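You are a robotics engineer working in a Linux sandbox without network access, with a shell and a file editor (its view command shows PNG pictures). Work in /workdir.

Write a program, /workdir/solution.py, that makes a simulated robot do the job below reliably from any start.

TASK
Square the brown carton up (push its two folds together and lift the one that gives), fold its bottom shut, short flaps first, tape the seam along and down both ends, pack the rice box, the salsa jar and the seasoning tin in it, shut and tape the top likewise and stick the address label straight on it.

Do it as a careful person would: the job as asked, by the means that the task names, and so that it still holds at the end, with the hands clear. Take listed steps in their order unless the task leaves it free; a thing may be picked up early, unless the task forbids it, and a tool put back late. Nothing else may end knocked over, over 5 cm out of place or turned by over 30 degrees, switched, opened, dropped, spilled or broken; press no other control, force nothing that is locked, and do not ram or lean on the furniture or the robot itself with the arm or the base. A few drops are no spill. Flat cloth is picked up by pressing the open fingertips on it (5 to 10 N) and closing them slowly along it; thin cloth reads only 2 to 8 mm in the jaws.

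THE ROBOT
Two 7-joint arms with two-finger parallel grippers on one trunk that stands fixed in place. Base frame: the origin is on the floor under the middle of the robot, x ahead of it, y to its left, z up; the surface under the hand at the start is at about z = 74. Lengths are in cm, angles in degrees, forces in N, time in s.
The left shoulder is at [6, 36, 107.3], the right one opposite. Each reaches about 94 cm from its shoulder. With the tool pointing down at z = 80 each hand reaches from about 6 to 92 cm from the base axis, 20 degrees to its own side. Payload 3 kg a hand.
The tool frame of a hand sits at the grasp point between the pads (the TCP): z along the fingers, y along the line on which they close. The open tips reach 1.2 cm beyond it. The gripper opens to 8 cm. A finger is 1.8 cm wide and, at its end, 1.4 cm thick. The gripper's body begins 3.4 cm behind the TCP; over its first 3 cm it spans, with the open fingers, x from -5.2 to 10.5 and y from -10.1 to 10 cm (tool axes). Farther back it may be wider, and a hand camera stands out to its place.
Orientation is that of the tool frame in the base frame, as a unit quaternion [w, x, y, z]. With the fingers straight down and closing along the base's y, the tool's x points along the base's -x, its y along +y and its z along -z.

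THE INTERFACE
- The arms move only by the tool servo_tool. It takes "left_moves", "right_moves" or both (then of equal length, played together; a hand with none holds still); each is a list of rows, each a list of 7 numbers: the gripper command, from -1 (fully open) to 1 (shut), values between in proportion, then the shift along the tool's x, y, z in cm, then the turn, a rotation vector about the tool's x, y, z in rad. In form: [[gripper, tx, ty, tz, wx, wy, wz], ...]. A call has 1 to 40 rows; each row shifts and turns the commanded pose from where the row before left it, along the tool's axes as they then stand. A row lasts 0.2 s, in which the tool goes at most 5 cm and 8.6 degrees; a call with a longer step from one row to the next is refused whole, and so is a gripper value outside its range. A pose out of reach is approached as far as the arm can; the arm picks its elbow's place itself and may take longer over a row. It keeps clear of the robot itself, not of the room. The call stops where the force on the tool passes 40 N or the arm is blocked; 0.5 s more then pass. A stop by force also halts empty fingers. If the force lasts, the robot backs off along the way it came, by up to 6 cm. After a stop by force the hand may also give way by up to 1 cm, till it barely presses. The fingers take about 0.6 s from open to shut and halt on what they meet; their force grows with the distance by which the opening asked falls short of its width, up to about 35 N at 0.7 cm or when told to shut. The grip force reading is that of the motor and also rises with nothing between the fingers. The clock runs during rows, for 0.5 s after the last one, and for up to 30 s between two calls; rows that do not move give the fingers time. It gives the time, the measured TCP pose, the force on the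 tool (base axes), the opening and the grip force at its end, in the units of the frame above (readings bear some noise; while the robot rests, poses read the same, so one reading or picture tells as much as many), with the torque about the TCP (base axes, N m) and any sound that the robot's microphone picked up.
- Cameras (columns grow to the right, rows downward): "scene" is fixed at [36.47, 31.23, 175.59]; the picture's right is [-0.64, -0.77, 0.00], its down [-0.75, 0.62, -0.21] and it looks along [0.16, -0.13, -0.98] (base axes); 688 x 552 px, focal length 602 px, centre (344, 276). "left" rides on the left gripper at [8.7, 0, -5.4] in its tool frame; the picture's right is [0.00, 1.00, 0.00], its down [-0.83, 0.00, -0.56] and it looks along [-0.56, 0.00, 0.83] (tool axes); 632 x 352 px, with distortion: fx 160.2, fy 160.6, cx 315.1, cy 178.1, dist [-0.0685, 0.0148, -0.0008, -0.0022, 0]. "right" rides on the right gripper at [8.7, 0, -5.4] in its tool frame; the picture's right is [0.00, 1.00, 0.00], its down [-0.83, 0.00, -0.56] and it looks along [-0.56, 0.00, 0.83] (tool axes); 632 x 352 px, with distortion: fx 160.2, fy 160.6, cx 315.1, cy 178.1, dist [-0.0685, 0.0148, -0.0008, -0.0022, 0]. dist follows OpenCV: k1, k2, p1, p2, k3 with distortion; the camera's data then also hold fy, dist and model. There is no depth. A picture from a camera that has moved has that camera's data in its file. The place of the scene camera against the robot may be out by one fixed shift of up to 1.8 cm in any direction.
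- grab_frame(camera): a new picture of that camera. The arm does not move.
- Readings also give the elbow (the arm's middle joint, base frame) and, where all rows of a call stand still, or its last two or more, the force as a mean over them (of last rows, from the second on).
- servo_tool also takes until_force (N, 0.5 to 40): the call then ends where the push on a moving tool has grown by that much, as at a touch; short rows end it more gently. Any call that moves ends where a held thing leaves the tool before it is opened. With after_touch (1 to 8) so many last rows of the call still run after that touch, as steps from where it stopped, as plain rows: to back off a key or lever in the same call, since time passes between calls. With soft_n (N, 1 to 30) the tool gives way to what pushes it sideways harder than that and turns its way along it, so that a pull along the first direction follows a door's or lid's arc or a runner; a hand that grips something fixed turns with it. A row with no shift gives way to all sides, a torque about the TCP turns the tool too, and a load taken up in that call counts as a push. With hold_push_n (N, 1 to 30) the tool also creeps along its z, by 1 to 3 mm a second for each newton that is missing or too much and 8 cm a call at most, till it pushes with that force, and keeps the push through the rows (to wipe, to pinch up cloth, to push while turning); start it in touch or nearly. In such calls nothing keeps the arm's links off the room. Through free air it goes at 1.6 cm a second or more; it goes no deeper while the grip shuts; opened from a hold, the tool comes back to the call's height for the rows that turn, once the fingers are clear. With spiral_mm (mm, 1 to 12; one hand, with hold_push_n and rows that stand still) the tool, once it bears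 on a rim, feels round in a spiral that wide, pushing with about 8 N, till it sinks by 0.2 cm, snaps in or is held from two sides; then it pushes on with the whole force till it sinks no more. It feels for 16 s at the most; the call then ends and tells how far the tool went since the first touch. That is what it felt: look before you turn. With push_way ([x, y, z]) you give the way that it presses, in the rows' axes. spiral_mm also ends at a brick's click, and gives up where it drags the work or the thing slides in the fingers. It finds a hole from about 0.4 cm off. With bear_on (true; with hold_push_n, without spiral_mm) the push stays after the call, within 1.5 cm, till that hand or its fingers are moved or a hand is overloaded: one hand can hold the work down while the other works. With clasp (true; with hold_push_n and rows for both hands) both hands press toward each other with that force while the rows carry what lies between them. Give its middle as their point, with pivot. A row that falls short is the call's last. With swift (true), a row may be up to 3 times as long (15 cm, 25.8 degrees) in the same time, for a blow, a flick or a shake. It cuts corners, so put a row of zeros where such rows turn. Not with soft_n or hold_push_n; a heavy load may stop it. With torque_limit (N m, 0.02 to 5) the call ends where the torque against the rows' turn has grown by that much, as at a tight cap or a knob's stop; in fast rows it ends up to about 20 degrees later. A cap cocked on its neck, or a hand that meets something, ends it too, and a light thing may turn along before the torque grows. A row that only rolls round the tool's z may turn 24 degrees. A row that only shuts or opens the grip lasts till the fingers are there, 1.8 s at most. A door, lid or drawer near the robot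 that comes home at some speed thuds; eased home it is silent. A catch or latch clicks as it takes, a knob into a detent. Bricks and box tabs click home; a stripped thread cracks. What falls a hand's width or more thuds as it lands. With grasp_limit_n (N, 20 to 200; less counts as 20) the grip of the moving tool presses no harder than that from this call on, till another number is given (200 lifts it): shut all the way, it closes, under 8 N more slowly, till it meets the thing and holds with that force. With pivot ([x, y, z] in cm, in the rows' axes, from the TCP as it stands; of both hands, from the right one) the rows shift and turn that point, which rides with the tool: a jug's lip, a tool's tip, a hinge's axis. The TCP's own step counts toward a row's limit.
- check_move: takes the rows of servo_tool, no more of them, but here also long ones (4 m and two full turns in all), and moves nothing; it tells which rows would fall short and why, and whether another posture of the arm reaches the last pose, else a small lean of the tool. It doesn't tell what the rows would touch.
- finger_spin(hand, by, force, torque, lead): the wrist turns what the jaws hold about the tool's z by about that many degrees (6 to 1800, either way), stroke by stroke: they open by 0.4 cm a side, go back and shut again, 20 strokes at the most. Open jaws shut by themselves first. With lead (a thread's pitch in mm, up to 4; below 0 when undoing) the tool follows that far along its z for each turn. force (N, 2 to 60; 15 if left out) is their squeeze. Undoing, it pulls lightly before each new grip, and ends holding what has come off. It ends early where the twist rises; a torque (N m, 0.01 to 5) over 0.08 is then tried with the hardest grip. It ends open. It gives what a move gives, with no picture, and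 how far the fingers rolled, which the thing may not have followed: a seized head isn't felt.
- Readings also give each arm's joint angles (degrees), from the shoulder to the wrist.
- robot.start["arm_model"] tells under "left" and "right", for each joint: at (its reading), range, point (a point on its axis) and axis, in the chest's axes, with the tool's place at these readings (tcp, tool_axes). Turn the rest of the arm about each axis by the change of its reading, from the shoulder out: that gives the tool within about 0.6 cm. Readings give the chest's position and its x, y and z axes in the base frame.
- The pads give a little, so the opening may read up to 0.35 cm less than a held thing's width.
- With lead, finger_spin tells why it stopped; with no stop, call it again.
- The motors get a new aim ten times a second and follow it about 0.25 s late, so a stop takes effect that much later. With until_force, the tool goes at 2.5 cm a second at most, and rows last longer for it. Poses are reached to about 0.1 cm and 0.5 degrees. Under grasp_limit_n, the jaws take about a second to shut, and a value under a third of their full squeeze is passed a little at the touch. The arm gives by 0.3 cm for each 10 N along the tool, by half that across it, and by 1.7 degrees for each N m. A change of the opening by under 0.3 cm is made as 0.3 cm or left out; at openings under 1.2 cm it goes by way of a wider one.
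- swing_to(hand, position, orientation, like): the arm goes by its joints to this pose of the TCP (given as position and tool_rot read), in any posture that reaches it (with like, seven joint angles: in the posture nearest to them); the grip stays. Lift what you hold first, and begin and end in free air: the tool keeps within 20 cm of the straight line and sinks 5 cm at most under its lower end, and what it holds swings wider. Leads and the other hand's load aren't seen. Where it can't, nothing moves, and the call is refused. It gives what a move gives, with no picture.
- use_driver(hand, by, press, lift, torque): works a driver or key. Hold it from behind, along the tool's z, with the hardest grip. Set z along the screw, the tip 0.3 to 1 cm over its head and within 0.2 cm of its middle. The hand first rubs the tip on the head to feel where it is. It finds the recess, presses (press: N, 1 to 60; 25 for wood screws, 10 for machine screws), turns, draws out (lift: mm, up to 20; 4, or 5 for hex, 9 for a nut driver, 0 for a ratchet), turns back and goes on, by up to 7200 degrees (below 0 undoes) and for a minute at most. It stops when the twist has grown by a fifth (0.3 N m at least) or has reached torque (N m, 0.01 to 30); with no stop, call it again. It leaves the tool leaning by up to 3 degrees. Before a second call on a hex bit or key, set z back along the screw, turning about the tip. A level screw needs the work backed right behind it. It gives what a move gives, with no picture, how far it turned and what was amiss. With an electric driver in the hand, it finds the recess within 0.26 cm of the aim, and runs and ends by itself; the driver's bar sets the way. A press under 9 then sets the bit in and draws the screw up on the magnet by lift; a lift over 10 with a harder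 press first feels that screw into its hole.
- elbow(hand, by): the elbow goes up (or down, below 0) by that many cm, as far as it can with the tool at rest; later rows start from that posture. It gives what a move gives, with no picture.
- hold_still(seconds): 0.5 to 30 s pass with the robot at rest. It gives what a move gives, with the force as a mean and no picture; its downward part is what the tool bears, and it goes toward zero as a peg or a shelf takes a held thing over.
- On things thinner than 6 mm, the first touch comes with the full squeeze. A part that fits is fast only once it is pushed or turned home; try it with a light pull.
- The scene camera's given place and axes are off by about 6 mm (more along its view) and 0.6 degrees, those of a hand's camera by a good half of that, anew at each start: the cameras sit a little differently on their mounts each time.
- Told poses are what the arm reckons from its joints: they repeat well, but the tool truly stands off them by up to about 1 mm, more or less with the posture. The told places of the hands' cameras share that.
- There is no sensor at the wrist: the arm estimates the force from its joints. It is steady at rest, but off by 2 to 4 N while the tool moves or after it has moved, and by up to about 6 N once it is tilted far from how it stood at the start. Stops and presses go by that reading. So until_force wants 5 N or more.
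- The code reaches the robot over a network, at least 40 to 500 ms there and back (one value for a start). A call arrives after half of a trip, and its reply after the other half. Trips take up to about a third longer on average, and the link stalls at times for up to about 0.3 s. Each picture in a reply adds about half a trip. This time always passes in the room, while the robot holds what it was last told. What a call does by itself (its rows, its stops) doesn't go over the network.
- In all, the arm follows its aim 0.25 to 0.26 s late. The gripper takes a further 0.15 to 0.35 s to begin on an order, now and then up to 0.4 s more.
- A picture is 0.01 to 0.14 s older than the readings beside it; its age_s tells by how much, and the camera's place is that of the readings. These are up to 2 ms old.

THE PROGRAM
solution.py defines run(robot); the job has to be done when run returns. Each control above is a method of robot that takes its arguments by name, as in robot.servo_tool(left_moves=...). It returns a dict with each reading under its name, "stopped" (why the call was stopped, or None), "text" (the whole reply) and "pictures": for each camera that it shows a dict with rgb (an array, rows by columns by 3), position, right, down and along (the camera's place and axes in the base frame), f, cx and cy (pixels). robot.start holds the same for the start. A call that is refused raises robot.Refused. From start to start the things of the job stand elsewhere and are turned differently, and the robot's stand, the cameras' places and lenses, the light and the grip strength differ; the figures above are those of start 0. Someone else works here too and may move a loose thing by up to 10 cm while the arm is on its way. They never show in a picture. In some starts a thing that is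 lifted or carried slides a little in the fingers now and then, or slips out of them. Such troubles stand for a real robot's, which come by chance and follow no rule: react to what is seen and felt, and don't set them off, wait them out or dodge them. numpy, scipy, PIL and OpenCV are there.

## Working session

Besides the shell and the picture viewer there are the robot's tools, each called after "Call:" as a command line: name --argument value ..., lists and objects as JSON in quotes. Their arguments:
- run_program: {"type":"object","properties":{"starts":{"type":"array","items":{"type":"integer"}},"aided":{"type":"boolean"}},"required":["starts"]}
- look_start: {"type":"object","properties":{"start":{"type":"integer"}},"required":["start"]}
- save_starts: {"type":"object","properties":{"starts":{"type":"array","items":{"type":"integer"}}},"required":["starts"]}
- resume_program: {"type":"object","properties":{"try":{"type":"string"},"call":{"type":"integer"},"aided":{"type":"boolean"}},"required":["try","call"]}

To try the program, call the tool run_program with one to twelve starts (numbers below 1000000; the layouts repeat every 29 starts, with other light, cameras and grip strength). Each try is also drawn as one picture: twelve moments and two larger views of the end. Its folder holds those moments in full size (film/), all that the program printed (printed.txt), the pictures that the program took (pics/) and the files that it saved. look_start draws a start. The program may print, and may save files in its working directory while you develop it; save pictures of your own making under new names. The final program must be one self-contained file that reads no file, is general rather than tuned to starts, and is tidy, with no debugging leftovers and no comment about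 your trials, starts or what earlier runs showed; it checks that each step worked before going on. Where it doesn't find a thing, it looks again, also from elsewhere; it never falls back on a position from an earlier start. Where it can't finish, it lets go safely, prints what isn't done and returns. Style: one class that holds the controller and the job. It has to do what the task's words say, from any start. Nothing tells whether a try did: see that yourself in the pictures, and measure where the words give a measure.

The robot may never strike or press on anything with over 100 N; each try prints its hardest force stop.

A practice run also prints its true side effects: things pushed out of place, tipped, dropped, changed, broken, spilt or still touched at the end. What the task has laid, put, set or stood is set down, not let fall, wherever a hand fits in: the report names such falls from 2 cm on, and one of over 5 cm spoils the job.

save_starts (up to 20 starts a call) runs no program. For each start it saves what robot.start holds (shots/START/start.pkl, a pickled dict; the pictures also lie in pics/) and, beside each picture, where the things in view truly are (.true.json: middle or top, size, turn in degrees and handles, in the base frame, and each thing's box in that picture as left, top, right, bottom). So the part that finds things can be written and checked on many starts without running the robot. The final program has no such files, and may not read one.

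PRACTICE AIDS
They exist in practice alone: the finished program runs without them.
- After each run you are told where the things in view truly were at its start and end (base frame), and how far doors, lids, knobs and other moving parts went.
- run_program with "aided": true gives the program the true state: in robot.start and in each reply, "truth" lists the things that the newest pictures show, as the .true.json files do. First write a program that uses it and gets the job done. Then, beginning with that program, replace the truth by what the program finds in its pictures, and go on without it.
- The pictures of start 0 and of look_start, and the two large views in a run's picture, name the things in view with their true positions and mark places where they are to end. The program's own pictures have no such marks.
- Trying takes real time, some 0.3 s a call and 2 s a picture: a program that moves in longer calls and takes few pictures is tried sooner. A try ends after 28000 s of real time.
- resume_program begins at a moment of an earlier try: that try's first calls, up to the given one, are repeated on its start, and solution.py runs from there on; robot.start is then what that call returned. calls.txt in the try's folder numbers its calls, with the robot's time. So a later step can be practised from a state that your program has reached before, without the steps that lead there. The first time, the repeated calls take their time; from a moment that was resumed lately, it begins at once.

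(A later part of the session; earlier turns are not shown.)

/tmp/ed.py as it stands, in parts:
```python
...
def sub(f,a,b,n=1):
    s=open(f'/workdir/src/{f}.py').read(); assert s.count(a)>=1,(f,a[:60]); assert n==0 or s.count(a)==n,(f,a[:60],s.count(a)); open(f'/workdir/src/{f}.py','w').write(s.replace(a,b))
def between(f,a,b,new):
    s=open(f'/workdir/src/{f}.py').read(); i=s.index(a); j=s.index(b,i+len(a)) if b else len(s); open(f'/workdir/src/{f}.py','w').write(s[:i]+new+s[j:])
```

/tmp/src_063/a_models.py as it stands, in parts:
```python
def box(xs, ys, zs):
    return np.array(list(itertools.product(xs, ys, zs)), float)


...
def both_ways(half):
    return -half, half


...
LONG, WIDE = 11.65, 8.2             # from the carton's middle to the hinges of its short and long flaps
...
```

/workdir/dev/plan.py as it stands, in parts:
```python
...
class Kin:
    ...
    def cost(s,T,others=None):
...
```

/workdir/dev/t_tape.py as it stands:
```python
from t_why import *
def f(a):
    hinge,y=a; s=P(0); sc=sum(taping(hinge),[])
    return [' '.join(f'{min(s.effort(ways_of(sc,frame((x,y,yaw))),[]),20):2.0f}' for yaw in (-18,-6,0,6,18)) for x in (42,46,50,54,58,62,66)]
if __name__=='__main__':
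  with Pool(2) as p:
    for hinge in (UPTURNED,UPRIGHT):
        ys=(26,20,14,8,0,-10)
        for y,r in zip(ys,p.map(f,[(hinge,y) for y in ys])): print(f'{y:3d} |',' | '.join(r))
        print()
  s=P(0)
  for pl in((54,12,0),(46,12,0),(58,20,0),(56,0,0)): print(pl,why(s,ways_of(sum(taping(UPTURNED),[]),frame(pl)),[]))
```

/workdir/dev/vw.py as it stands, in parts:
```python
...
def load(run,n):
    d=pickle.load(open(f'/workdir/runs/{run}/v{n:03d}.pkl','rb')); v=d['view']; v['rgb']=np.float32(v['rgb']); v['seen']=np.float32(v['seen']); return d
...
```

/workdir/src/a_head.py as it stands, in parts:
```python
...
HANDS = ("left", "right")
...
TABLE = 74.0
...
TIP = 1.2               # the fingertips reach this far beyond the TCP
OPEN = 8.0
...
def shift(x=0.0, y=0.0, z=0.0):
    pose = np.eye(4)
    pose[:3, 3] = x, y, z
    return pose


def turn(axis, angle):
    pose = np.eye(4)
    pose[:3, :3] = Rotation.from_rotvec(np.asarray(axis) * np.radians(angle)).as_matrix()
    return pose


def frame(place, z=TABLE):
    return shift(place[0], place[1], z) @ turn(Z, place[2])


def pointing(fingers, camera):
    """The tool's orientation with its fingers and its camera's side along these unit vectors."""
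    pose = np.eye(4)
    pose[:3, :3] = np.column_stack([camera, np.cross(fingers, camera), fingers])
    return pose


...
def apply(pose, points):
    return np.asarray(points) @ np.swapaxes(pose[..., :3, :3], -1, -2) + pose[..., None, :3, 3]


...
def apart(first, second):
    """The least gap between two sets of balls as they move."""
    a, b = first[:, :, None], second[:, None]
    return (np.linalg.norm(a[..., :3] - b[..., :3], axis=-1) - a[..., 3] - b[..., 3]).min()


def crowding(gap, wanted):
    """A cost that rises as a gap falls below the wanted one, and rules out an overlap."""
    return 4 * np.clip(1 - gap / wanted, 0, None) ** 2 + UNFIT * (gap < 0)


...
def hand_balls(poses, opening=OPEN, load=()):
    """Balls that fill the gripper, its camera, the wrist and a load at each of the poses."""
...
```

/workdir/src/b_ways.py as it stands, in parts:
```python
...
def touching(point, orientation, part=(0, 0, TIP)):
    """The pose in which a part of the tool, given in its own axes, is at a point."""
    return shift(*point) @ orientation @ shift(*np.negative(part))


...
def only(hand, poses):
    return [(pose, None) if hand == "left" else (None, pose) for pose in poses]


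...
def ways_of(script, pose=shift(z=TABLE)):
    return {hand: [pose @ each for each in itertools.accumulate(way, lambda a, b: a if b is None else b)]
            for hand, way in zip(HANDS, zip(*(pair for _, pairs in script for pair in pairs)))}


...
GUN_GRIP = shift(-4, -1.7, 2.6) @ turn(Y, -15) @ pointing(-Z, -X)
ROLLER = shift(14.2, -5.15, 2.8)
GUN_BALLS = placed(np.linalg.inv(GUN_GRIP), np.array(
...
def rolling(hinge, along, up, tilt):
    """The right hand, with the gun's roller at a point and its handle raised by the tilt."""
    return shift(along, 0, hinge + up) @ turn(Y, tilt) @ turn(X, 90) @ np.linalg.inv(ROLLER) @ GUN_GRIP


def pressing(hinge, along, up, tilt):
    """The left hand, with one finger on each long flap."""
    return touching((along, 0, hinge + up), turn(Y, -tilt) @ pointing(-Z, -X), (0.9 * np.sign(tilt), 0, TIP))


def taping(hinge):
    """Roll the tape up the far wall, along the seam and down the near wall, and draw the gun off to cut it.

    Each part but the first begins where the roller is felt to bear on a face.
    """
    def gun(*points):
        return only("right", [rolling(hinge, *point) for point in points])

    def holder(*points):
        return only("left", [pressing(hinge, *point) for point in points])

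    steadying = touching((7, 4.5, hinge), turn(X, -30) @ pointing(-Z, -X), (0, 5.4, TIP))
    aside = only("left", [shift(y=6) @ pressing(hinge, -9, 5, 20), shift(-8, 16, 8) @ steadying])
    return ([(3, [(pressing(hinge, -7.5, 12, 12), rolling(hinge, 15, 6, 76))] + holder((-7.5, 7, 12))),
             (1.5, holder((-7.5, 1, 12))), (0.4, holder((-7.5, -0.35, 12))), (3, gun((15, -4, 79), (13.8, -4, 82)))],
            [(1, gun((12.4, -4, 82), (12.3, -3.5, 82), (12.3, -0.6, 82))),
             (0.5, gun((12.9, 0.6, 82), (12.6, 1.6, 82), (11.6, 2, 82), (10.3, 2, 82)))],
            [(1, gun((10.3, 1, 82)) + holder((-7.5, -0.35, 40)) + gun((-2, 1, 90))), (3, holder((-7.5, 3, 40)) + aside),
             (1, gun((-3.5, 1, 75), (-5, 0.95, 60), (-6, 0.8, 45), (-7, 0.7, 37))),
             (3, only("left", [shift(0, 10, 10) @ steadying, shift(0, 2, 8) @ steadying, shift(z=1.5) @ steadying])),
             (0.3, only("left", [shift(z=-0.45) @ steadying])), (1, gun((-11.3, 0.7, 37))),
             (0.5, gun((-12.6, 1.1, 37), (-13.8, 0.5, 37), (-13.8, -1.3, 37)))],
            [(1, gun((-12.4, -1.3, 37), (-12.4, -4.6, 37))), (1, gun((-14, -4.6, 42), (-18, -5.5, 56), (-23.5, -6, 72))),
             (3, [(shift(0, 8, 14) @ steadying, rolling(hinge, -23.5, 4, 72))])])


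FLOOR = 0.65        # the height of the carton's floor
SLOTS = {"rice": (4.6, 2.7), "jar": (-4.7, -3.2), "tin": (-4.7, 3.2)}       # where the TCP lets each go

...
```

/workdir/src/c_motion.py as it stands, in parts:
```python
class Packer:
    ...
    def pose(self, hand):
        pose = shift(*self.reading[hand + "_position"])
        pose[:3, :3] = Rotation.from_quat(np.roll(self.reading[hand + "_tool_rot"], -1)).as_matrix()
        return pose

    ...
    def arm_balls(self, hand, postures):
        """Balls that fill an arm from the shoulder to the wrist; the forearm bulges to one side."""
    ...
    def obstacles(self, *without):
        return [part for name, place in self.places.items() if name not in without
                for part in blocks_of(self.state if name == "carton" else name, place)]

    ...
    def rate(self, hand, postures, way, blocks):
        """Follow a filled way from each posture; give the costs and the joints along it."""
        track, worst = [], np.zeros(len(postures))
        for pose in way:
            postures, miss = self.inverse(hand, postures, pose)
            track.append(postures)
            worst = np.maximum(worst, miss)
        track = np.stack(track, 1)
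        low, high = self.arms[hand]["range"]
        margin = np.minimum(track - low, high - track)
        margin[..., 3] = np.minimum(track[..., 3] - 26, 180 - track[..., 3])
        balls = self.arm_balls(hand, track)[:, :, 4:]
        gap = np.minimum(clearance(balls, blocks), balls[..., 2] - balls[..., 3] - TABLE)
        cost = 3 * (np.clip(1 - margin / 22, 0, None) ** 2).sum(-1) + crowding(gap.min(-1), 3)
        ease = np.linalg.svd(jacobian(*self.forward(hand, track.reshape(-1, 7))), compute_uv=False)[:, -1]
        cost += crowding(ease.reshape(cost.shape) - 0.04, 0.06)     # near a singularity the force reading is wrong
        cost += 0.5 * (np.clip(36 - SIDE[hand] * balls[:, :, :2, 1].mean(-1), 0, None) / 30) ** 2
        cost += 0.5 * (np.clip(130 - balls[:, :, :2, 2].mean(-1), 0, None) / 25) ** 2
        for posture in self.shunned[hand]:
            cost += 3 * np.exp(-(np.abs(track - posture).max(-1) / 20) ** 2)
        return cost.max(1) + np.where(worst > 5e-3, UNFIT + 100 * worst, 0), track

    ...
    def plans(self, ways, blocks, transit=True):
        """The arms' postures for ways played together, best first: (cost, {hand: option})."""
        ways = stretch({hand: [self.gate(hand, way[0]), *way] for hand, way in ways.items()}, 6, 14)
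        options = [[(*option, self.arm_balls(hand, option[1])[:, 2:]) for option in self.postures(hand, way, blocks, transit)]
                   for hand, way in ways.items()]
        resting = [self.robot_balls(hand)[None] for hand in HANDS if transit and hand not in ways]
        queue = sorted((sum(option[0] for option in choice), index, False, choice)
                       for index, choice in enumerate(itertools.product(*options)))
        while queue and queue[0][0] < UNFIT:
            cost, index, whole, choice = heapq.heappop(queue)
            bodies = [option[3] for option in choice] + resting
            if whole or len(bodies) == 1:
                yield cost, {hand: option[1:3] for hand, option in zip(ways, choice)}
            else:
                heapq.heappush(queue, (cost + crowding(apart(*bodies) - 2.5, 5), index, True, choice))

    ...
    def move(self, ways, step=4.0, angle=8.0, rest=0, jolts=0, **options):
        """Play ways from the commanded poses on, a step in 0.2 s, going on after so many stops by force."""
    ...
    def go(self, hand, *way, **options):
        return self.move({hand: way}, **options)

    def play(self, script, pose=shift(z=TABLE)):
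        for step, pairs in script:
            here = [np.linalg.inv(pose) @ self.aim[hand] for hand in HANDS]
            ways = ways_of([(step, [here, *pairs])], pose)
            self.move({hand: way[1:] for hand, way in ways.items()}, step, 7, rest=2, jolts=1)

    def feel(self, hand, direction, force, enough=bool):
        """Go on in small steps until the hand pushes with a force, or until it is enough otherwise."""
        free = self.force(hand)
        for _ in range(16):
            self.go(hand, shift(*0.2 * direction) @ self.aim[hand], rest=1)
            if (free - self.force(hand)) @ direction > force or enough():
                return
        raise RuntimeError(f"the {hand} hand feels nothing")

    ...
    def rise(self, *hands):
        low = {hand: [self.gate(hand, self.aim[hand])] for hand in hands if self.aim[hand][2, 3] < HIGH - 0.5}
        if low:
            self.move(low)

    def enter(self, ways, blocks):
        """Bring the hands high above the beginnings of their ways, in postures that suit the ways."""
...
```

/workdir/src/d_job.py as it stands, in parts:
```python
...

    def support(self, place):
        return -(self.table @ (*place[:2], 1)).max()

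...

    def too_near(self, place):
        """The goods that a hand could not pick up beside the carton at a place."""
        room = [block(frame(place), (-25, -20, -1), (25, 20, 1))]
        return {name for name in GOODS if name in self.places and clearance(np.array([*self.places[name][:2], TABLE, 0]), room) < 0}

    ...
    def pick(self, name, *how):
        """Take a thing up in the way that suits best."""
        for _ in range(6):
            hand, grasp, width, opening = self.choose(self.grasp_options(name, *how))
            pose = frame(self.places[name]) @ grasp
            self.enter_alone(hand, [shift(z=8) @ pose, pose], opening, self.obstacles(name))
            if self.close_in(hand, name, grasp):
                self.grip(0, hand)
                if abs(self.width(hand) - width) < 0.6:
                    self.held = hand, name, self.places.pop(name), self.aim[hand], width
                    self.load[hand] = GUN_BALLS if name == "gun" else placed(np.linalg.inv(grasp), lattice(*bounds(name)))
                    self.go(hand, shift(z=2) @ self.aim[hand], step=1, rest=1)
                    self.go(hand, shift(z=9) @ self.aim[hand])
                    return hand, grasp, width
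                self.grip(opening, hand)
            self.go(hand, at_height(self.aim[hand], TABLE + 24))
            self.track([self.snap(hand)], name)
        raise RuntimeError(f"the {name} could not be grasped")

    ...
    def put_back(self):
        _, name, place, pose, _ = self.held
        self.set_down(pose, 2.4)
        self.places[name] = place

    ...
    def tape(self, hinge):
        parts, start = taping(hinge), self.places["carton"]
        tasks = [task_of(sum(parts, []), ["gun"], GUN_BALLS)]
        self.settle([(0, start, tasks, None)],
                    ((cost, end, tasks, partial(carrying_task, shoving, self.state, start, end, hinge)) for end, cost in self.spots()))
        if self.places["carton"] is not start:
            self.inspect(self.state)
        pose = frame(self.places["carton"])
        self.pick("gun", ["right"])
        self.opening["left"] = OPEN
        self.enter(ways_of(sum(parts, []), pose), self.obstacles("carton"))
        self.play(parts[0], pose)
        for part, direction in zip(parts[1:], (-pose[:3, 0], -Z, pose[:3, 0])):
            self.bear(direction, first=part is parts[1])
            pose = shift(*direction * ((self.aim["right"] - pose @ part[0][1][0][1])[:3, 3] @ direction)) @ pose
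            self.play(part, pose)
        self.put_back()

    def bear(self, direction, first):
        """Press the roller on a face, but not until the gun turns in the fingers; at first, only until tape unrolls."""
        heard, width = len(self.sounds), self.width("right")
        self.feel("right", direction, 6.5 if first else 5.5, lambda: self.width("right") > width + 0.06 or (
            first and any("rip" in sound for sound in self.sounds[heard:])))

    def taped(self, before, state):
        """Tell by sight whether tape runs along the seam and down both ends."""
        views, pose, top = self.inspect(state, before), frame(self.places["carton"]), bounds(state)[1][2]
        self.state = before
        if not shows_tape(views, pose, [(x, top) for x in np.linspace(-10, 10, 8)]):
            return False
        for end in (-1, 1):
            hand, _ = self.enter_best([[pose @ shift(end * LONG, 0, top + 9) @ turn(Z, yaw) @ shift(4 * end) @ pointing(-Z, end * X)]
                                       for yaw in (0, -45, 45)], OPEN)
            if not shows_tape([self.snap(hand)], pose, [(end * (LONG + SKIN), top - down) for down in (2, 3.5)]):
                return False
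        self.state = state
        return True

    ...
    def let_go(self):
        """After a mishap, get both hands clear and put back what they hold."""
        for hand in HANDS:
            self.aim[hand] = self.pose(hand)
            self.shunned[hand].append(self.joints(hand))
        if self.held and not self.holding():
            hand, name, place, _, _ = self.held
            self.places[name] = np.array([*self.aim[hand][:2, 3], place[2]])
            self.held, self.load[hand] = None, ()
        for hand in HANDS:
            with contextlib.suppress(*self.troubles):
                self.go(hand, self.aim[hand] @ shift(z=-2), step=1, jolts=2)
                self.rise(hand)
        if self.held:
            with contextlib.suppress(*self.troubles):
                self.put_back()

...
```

```bash
cd /workdir; cat > /tmp/ed1.py <<'E'
from ed import *
W,M,J='b_ways.py','c_motion.py','d_job.py'
sub(W,"ROLLER = shift(14.2, -5.15, 2.8)","ROLLER = shift(14.2, -5.15, 3.35)")
between(W,"    steadying = touching(","FLOOR = 0.65",'''    steadying = touching((7, 4.5, hinge), turn(X, -30) @ pointing(-Z, -X), (0, 5.4, TIP))
    aside = only("left", [shift(y=6) @ pressing(hinge, -9, 5, 20), shift(-8, 16, 8) @ steadying])
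    return ([(3, [(shift(y=8) @ pressing(hinge, -8, 12, 40), rolling(hinge, 15, 6, 76))] + holder((-8, 9, 40), (-8, 7, 40))),
             (1.5, holder((-8, 1, 40))), (0.4, holder((-8, -0.35, 40))), (3, gun((15, -4, 79), (13.8, -4, 82)))],
            [(1, gun((12.4, -4, 82), (12.2, -3.5, 82), (12.2, -0.6, 82))),
             (0.5, gun((12.9, 0.6, 82), (12.6, 1.6, 82), (11.6, 2, 82), (10.3, 2, 82)))],
            [(1, gun((10.3, 1, 82), (-2, 1, 90))), (3, holder((-8, 3, 40)) + aside),
             (1, gun((-3.5, 1, 75), (-5, 0.95, 60), (-6, 0.8, 45), (-7, 0.7, 36))),
             (3, only("left", [shift(0, 10, 10) @ steadying, shift(0, 2, 8) @ steadying, shift(z=1.5) @ steadying])),
             (0.3, only("left", [shift(z=-0.6) @ steadying])), (1, gun((-11.3, 0.7, 36))),
             (0.5, gun((-12.6, 1.1, 36), (-13.8, 0.5, 36), (-13.8, -1.2, 36)))],
            [(0.7, gun((-12.4, -1.2, 36), (-12.4, -0.6, 36), (-12.4, -4.6, 36))),
             (1, gun((-14.5, -4.6, 40), (-18, -5.5, 54), (-23.5, -6, 70))),
             (3, [(shift(0, 8, 14) @ steadying, rolling(hinge, -23.5, 4, 70))])])


''')
sub(M,'''        balls = self.arm_balls(hand, track)[:, :, 4:]
        gap = np''','''        arm = self.arm_balls(hand, track)
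        balls = arm[:, :, 4:]
        gap = np''')
sub(M,'''        ease = np.linalg''','''        cost += crowding(np.linalg.norm((arm[:, :, 2] - arm[:, :, 8])[..., :3], axis=-1) - 18.3, 4)     # forearm to upper arm
        ease = np.linalg''')
sub(M,'''        queue = sorted((sum(option[0] for option in choice), index, False, choice)
''','''        gates = [hand_balls(way[:1], OPEN, self.load[hand]) for hand, way in ways.items()]
        near = crowding(apart(*gates) - 1.5, 3) if len(gates) > 1 else 0
        queue = sorted((near + sum(option[0] for option in choice), index, False, choice)
''')
between(J,"    def support(self","    def too_near",'''    def support(self, points):
        """How far the outermost of some points lies inside the table's edge."""
        return -(np.asarray(points)[..., :2] @ self.table[:, :2].T + self.table[:, 2]).max()

    def spots(self):
        """Places for the carton on the table, each with a first cost."""
        start, corners = self.places["carton"], box(both_ways(LONG), both_ways(WIDE), (0,))
        for place in box(range(40, 73, 2), range(-40, 31, 2), range(-48, 37, 6)):
            support = self.support(apply(frame(place), corners))
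            if support > -3:
                yield place, (np.linalg.norm((place - start)[:2]) / 25 + abs(place[2] - start[2]) / 100
                              + (max(2 - support, 0) / 3) ** 2 + ((place[2] - 0.4 * (place[1] - 10)) / 14) ** 2)

''')
between(J,"        self.pick(\"gun\", [\"right\"])","    def taped(",'''        self.pick("gun", ["right"])
        self.opening["left"], straight = OPEN, self.width("right")
        self.enter(ways_of(sum(parts, []), pose), self.obstacles("carton"))
        if self.width("right") > straight + 0.08:
            raise RuntimeError("the gun has turned in the fingers")
        self.play(parts[0], pose)
        offset = np.zeros(3)
        for part, direction, give in zip(parts[1:], (-pose[:3, 0], -Z, pose[:3, 0]), (0.08, 0.08, 0.22)):
            self.bear(direction, give, first=part is parts[1])
            offset += direction * ((self.aim["right"] - pose @ part[0][1][0][1])[:3, 3] - offset) @ direction
            if part is parts[-1]:       # turning in the fingers, the gun has lowered its roller
                offset[2] += 7 * (self.width("right") - straight)
            self.play(part, pose, offset)
        self.put_back()

    def bear(self, direction, give, first):
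        """Press the roller on a face, until the turning gun has spread the fingers so far at most.

        At first, press only until tape unrolls.
        """
        heard, width = len(self.sounds), self.width("right")
        self.feel("right", direction, 6.5, lambda: self.width("right") > width + give or (
            first and any("rip" in sound for sound in self.sounds[heard:])))

''')
sub(J,"offset += direction * ((self.aim[\"right\"] - pose @ part[0][1][0][1])[:3, 3] - offset) @ direction",
 "offset += direction * (((self.aim[\"right\"] - pose @ part[0][1][0][1])[:3, 3] - offset) @ direction)")
between(M,"    def play(self","    def feel(",'''    def play(self, script, pose=shift(z=TABLE), offset=(0, 0, 0)):
        """Play a script in the frame of a pose, with the right hand's way shifted by an offset."""
        poses = {"left": pose, "right": shift(*offset) @ pose}
        for step, pairs in script:
            here = [np.linalg.inv(poses[hand]) @ self.aim[hand] for hand in HANDS]
            ways = ways_of([(step, [here, *pairs])], np.eye(4))
            self.move({hand: poses[hand] @ way[1:] for hand, way in ways.items()}, step, 7, rest=2, jolts=1)

''')
sub(M,'''        for _ in range(16):
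            self.go(hand, shift(*0.2''','''        for _ in range(22):
            self.go(hand, shift(*0.2''')
sub(J,'''                    self.go(hand, shift(z=9) @ self.aim[hand])
''','''                    self.go(hand, shift(z=9) @ self.aim[hand], step=2)
''')
sub(J,'''            with contextlib.suppress(*self.troubles):
                self.go(hand, self.aim[hand] @ shift(z=-2), step=1, jolts=2)
                self.rise(hand)
''','''            out = (self.aim[hand][:3, 3] - self.arms[hand]["points"][1]) * (1, 1, 0)
            for length in (0, 7):       # an arm that is folded up too far has to reach out before it can rise
                with contextlib.suppress(*self.troubles):
                    self.go(hand, shift(*length * out / np.linalg.norm(out)) @ self.aim[hand] @ shift(z=-2), step=1, jolts=2)
                    self.rise(hand)
                    break
''')
E
dev/py /tmp/ed1.py; cat dev/ed.py; dev/go.sh ""; cd dev; timeout 550 ./py t_tape.py
```

```text
import re
def sub(f,a,b,n=1):
    s=open(f'/workdir/src/{f}.py').read(); assert s.count(a)>=1,(f,a[:60]); assert n==0 or s.count(a)==n,(f,a[:60],s.count(a)); open(f'/workdir/src/{f}.py','w').write(s.replace(a,b))
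def between(f,a,b,new):
    s=open(f'/workdir/src/{f}.py').read(); i=s.index(a); j=s.index(b,i+len(a)) if b else len(s); open(f'/workdir/src/{f}.py','w').write(s[:i]+new+s[j:])Traceback (most recent call last):
  File "/tmp/ed1.py", line 3, in <module>
    sub(W,"ROLLER = shift(14.2, -5.15, 2.8)","ROLLER = shift(14.2, -5.15, 3.35)")
    ~~~^^^^^^^^^^^^^^^^^^^^^^^^^^^^^^^^^^^^^^^^^^^^^^^^^^^^^^^^^^^^^^^^^^^^^^^^^^
  File "/tmp/ed.py", line 3, in sub
    s=open(f'/workdir/src/{f}.py').read(); assert s.count(a)>=1,(f,a[:60]); assert n==0 or s.count(a)==n,(f,a[:60],s.count(a)); open(f'/workdir/src/{f}.py','w').write(s.replace(a,b))
      ~~~~^^^^^^^^^^^^^^^^^^^^^^^^
FileNotFoundError: [Errno 2] No such file or directory: '/workdir/src/b_ways.py.py'
python3.13: can't open file '/workdir/t_tape.py': [Errno 2] No such file or directory
```

```bash
cd /workdir; sed -i "s/W,M,J='b_ways.py','c_motion.py','d_job.py'/W,M,J='b_ways','c_motion','d_job'/" /tmp/ed1.py; dev/py /tmp/ed1.py; dev/go.sh ""; timeout 550 dev/py dev/t_tape.py
```

```text
 26 | 20 20 20 20 20 | 20 20 20 20 20 |  5 20 20  4 20 | 20 20 20  3 20 | 20 20 20 20 20 | 20 20 20 20 20 | 20 20 20 20 20
 20 | 20 20 20 20 20 | 20 20 20 20  5 |  6 20 20  3  1 | 20 20  4  1  4 | 20 20  2  3 20 | 20  3 20 20 20 | 20 20 20 20 20
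 14 | 20 20 20 20  2 |  3 20 20  4  1 | 20 20 20  2  1 | 20 20  3  1  0 | 20 20  1  0 20 | 20  2  1  3 20 | 20  2 20 20 20
  8 |  4 20 20 20  2 |  3 20 20  2  1 | 20 20  3  1  1 | 20 20  1  0  0 | 20  2  1  0  1 | 20  1  0  1 20 | 20  1  2 20 20
  0 | 20 20 20 20 20 | 20 20  4 20 20 | 20 20  2  1 20 | 20  2  1  1  2 | 20  1  1  1  1 | 20  0  0  0 20 | 20  0  0  2 20
-10 | 20 20 20 20 20 | 20 20 20 20 20 | 20 20 20 20 20 | 20 20 20 20 20 |  3  1  2 20  1 |  2  1  1  1  3 | 20  1  0  1 20

 26 | 20 20 20 20 20 | 20 20 20 20 20 | 20 20 20 20 20 | 20 20 20  4 20 | 20 20 20 20 20 | 20 20 20 20 20 | 20 20 20 20 20
 20 | 20 20 20 20 20 | 20 20 20 20 20 | 20 20 20  4  2 | 20 20 20  2  4 | 20 20  3  3 20 | 20 20 20 20 20 | 20 20 20 20 20
 14 | 20 20 20 20 20 | 20 20 20  6  2 | 20 20 20  3  1 | 20 20  3  1  1 | 20 20  2  1 20 | 20  3  1  4 20 | 20  2 20 20 20
  8 | 20 20 20 20  3 | 20 20 20  3  2 | 20 20  4  1  1 | 20 20  2  1  1 | 20  3  1  1  1 | 20  2  1  1 20 | 20  1  2 20 20
  0 | 20 20 20 20 20 | 20 20 20 20 20 | 20 20  2  2 20 | 20  3  1  2  2 | 20  2  1  1  1 | 20  1  0  1  2 | 20  1  1  1 20
-10 | 20 20 20 20 20 | 20 20 20 20 20 | 20 20 20 20 20 | 20 20 20 20 20 | 20  2  2  3  1 |  2  1  1  1  1 |  4  1  0  0 20

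(54, 12, 0) l 0.8 margin 14(j4@2/55) ease 0.078@7 gap 22.8 miss 0.0@22 | r 1.5 margin 6(j5@44/55) ease 0.112@47 gap 25.0 miss 0.0@16 => 2.3
(46, 12, 0) l 1.3 margin 9(j4@2/55) ease 0.070@39 gap 24.4 miss 0.0@26 | right no seeds => 20.0
(58, 20, 0) l 0.6 margin 23(j4@2/55) ease 0.086@32 gap 25.8 miss 0.0@26 | r 1.5 margin 7(j5@44/55) ease 0.090@2 gap 25.0 miss 0.0@14 => 2.5
(56, 0, 0) l 0.3 margin 30(j4@2/55) ease 0.087@24 gap 22.9 miss 0.1@40 | r 0.2 margin 16(j4@48/55) ease 0.092@27 gap 25.0 miss 0.0@14 => 0.5
```

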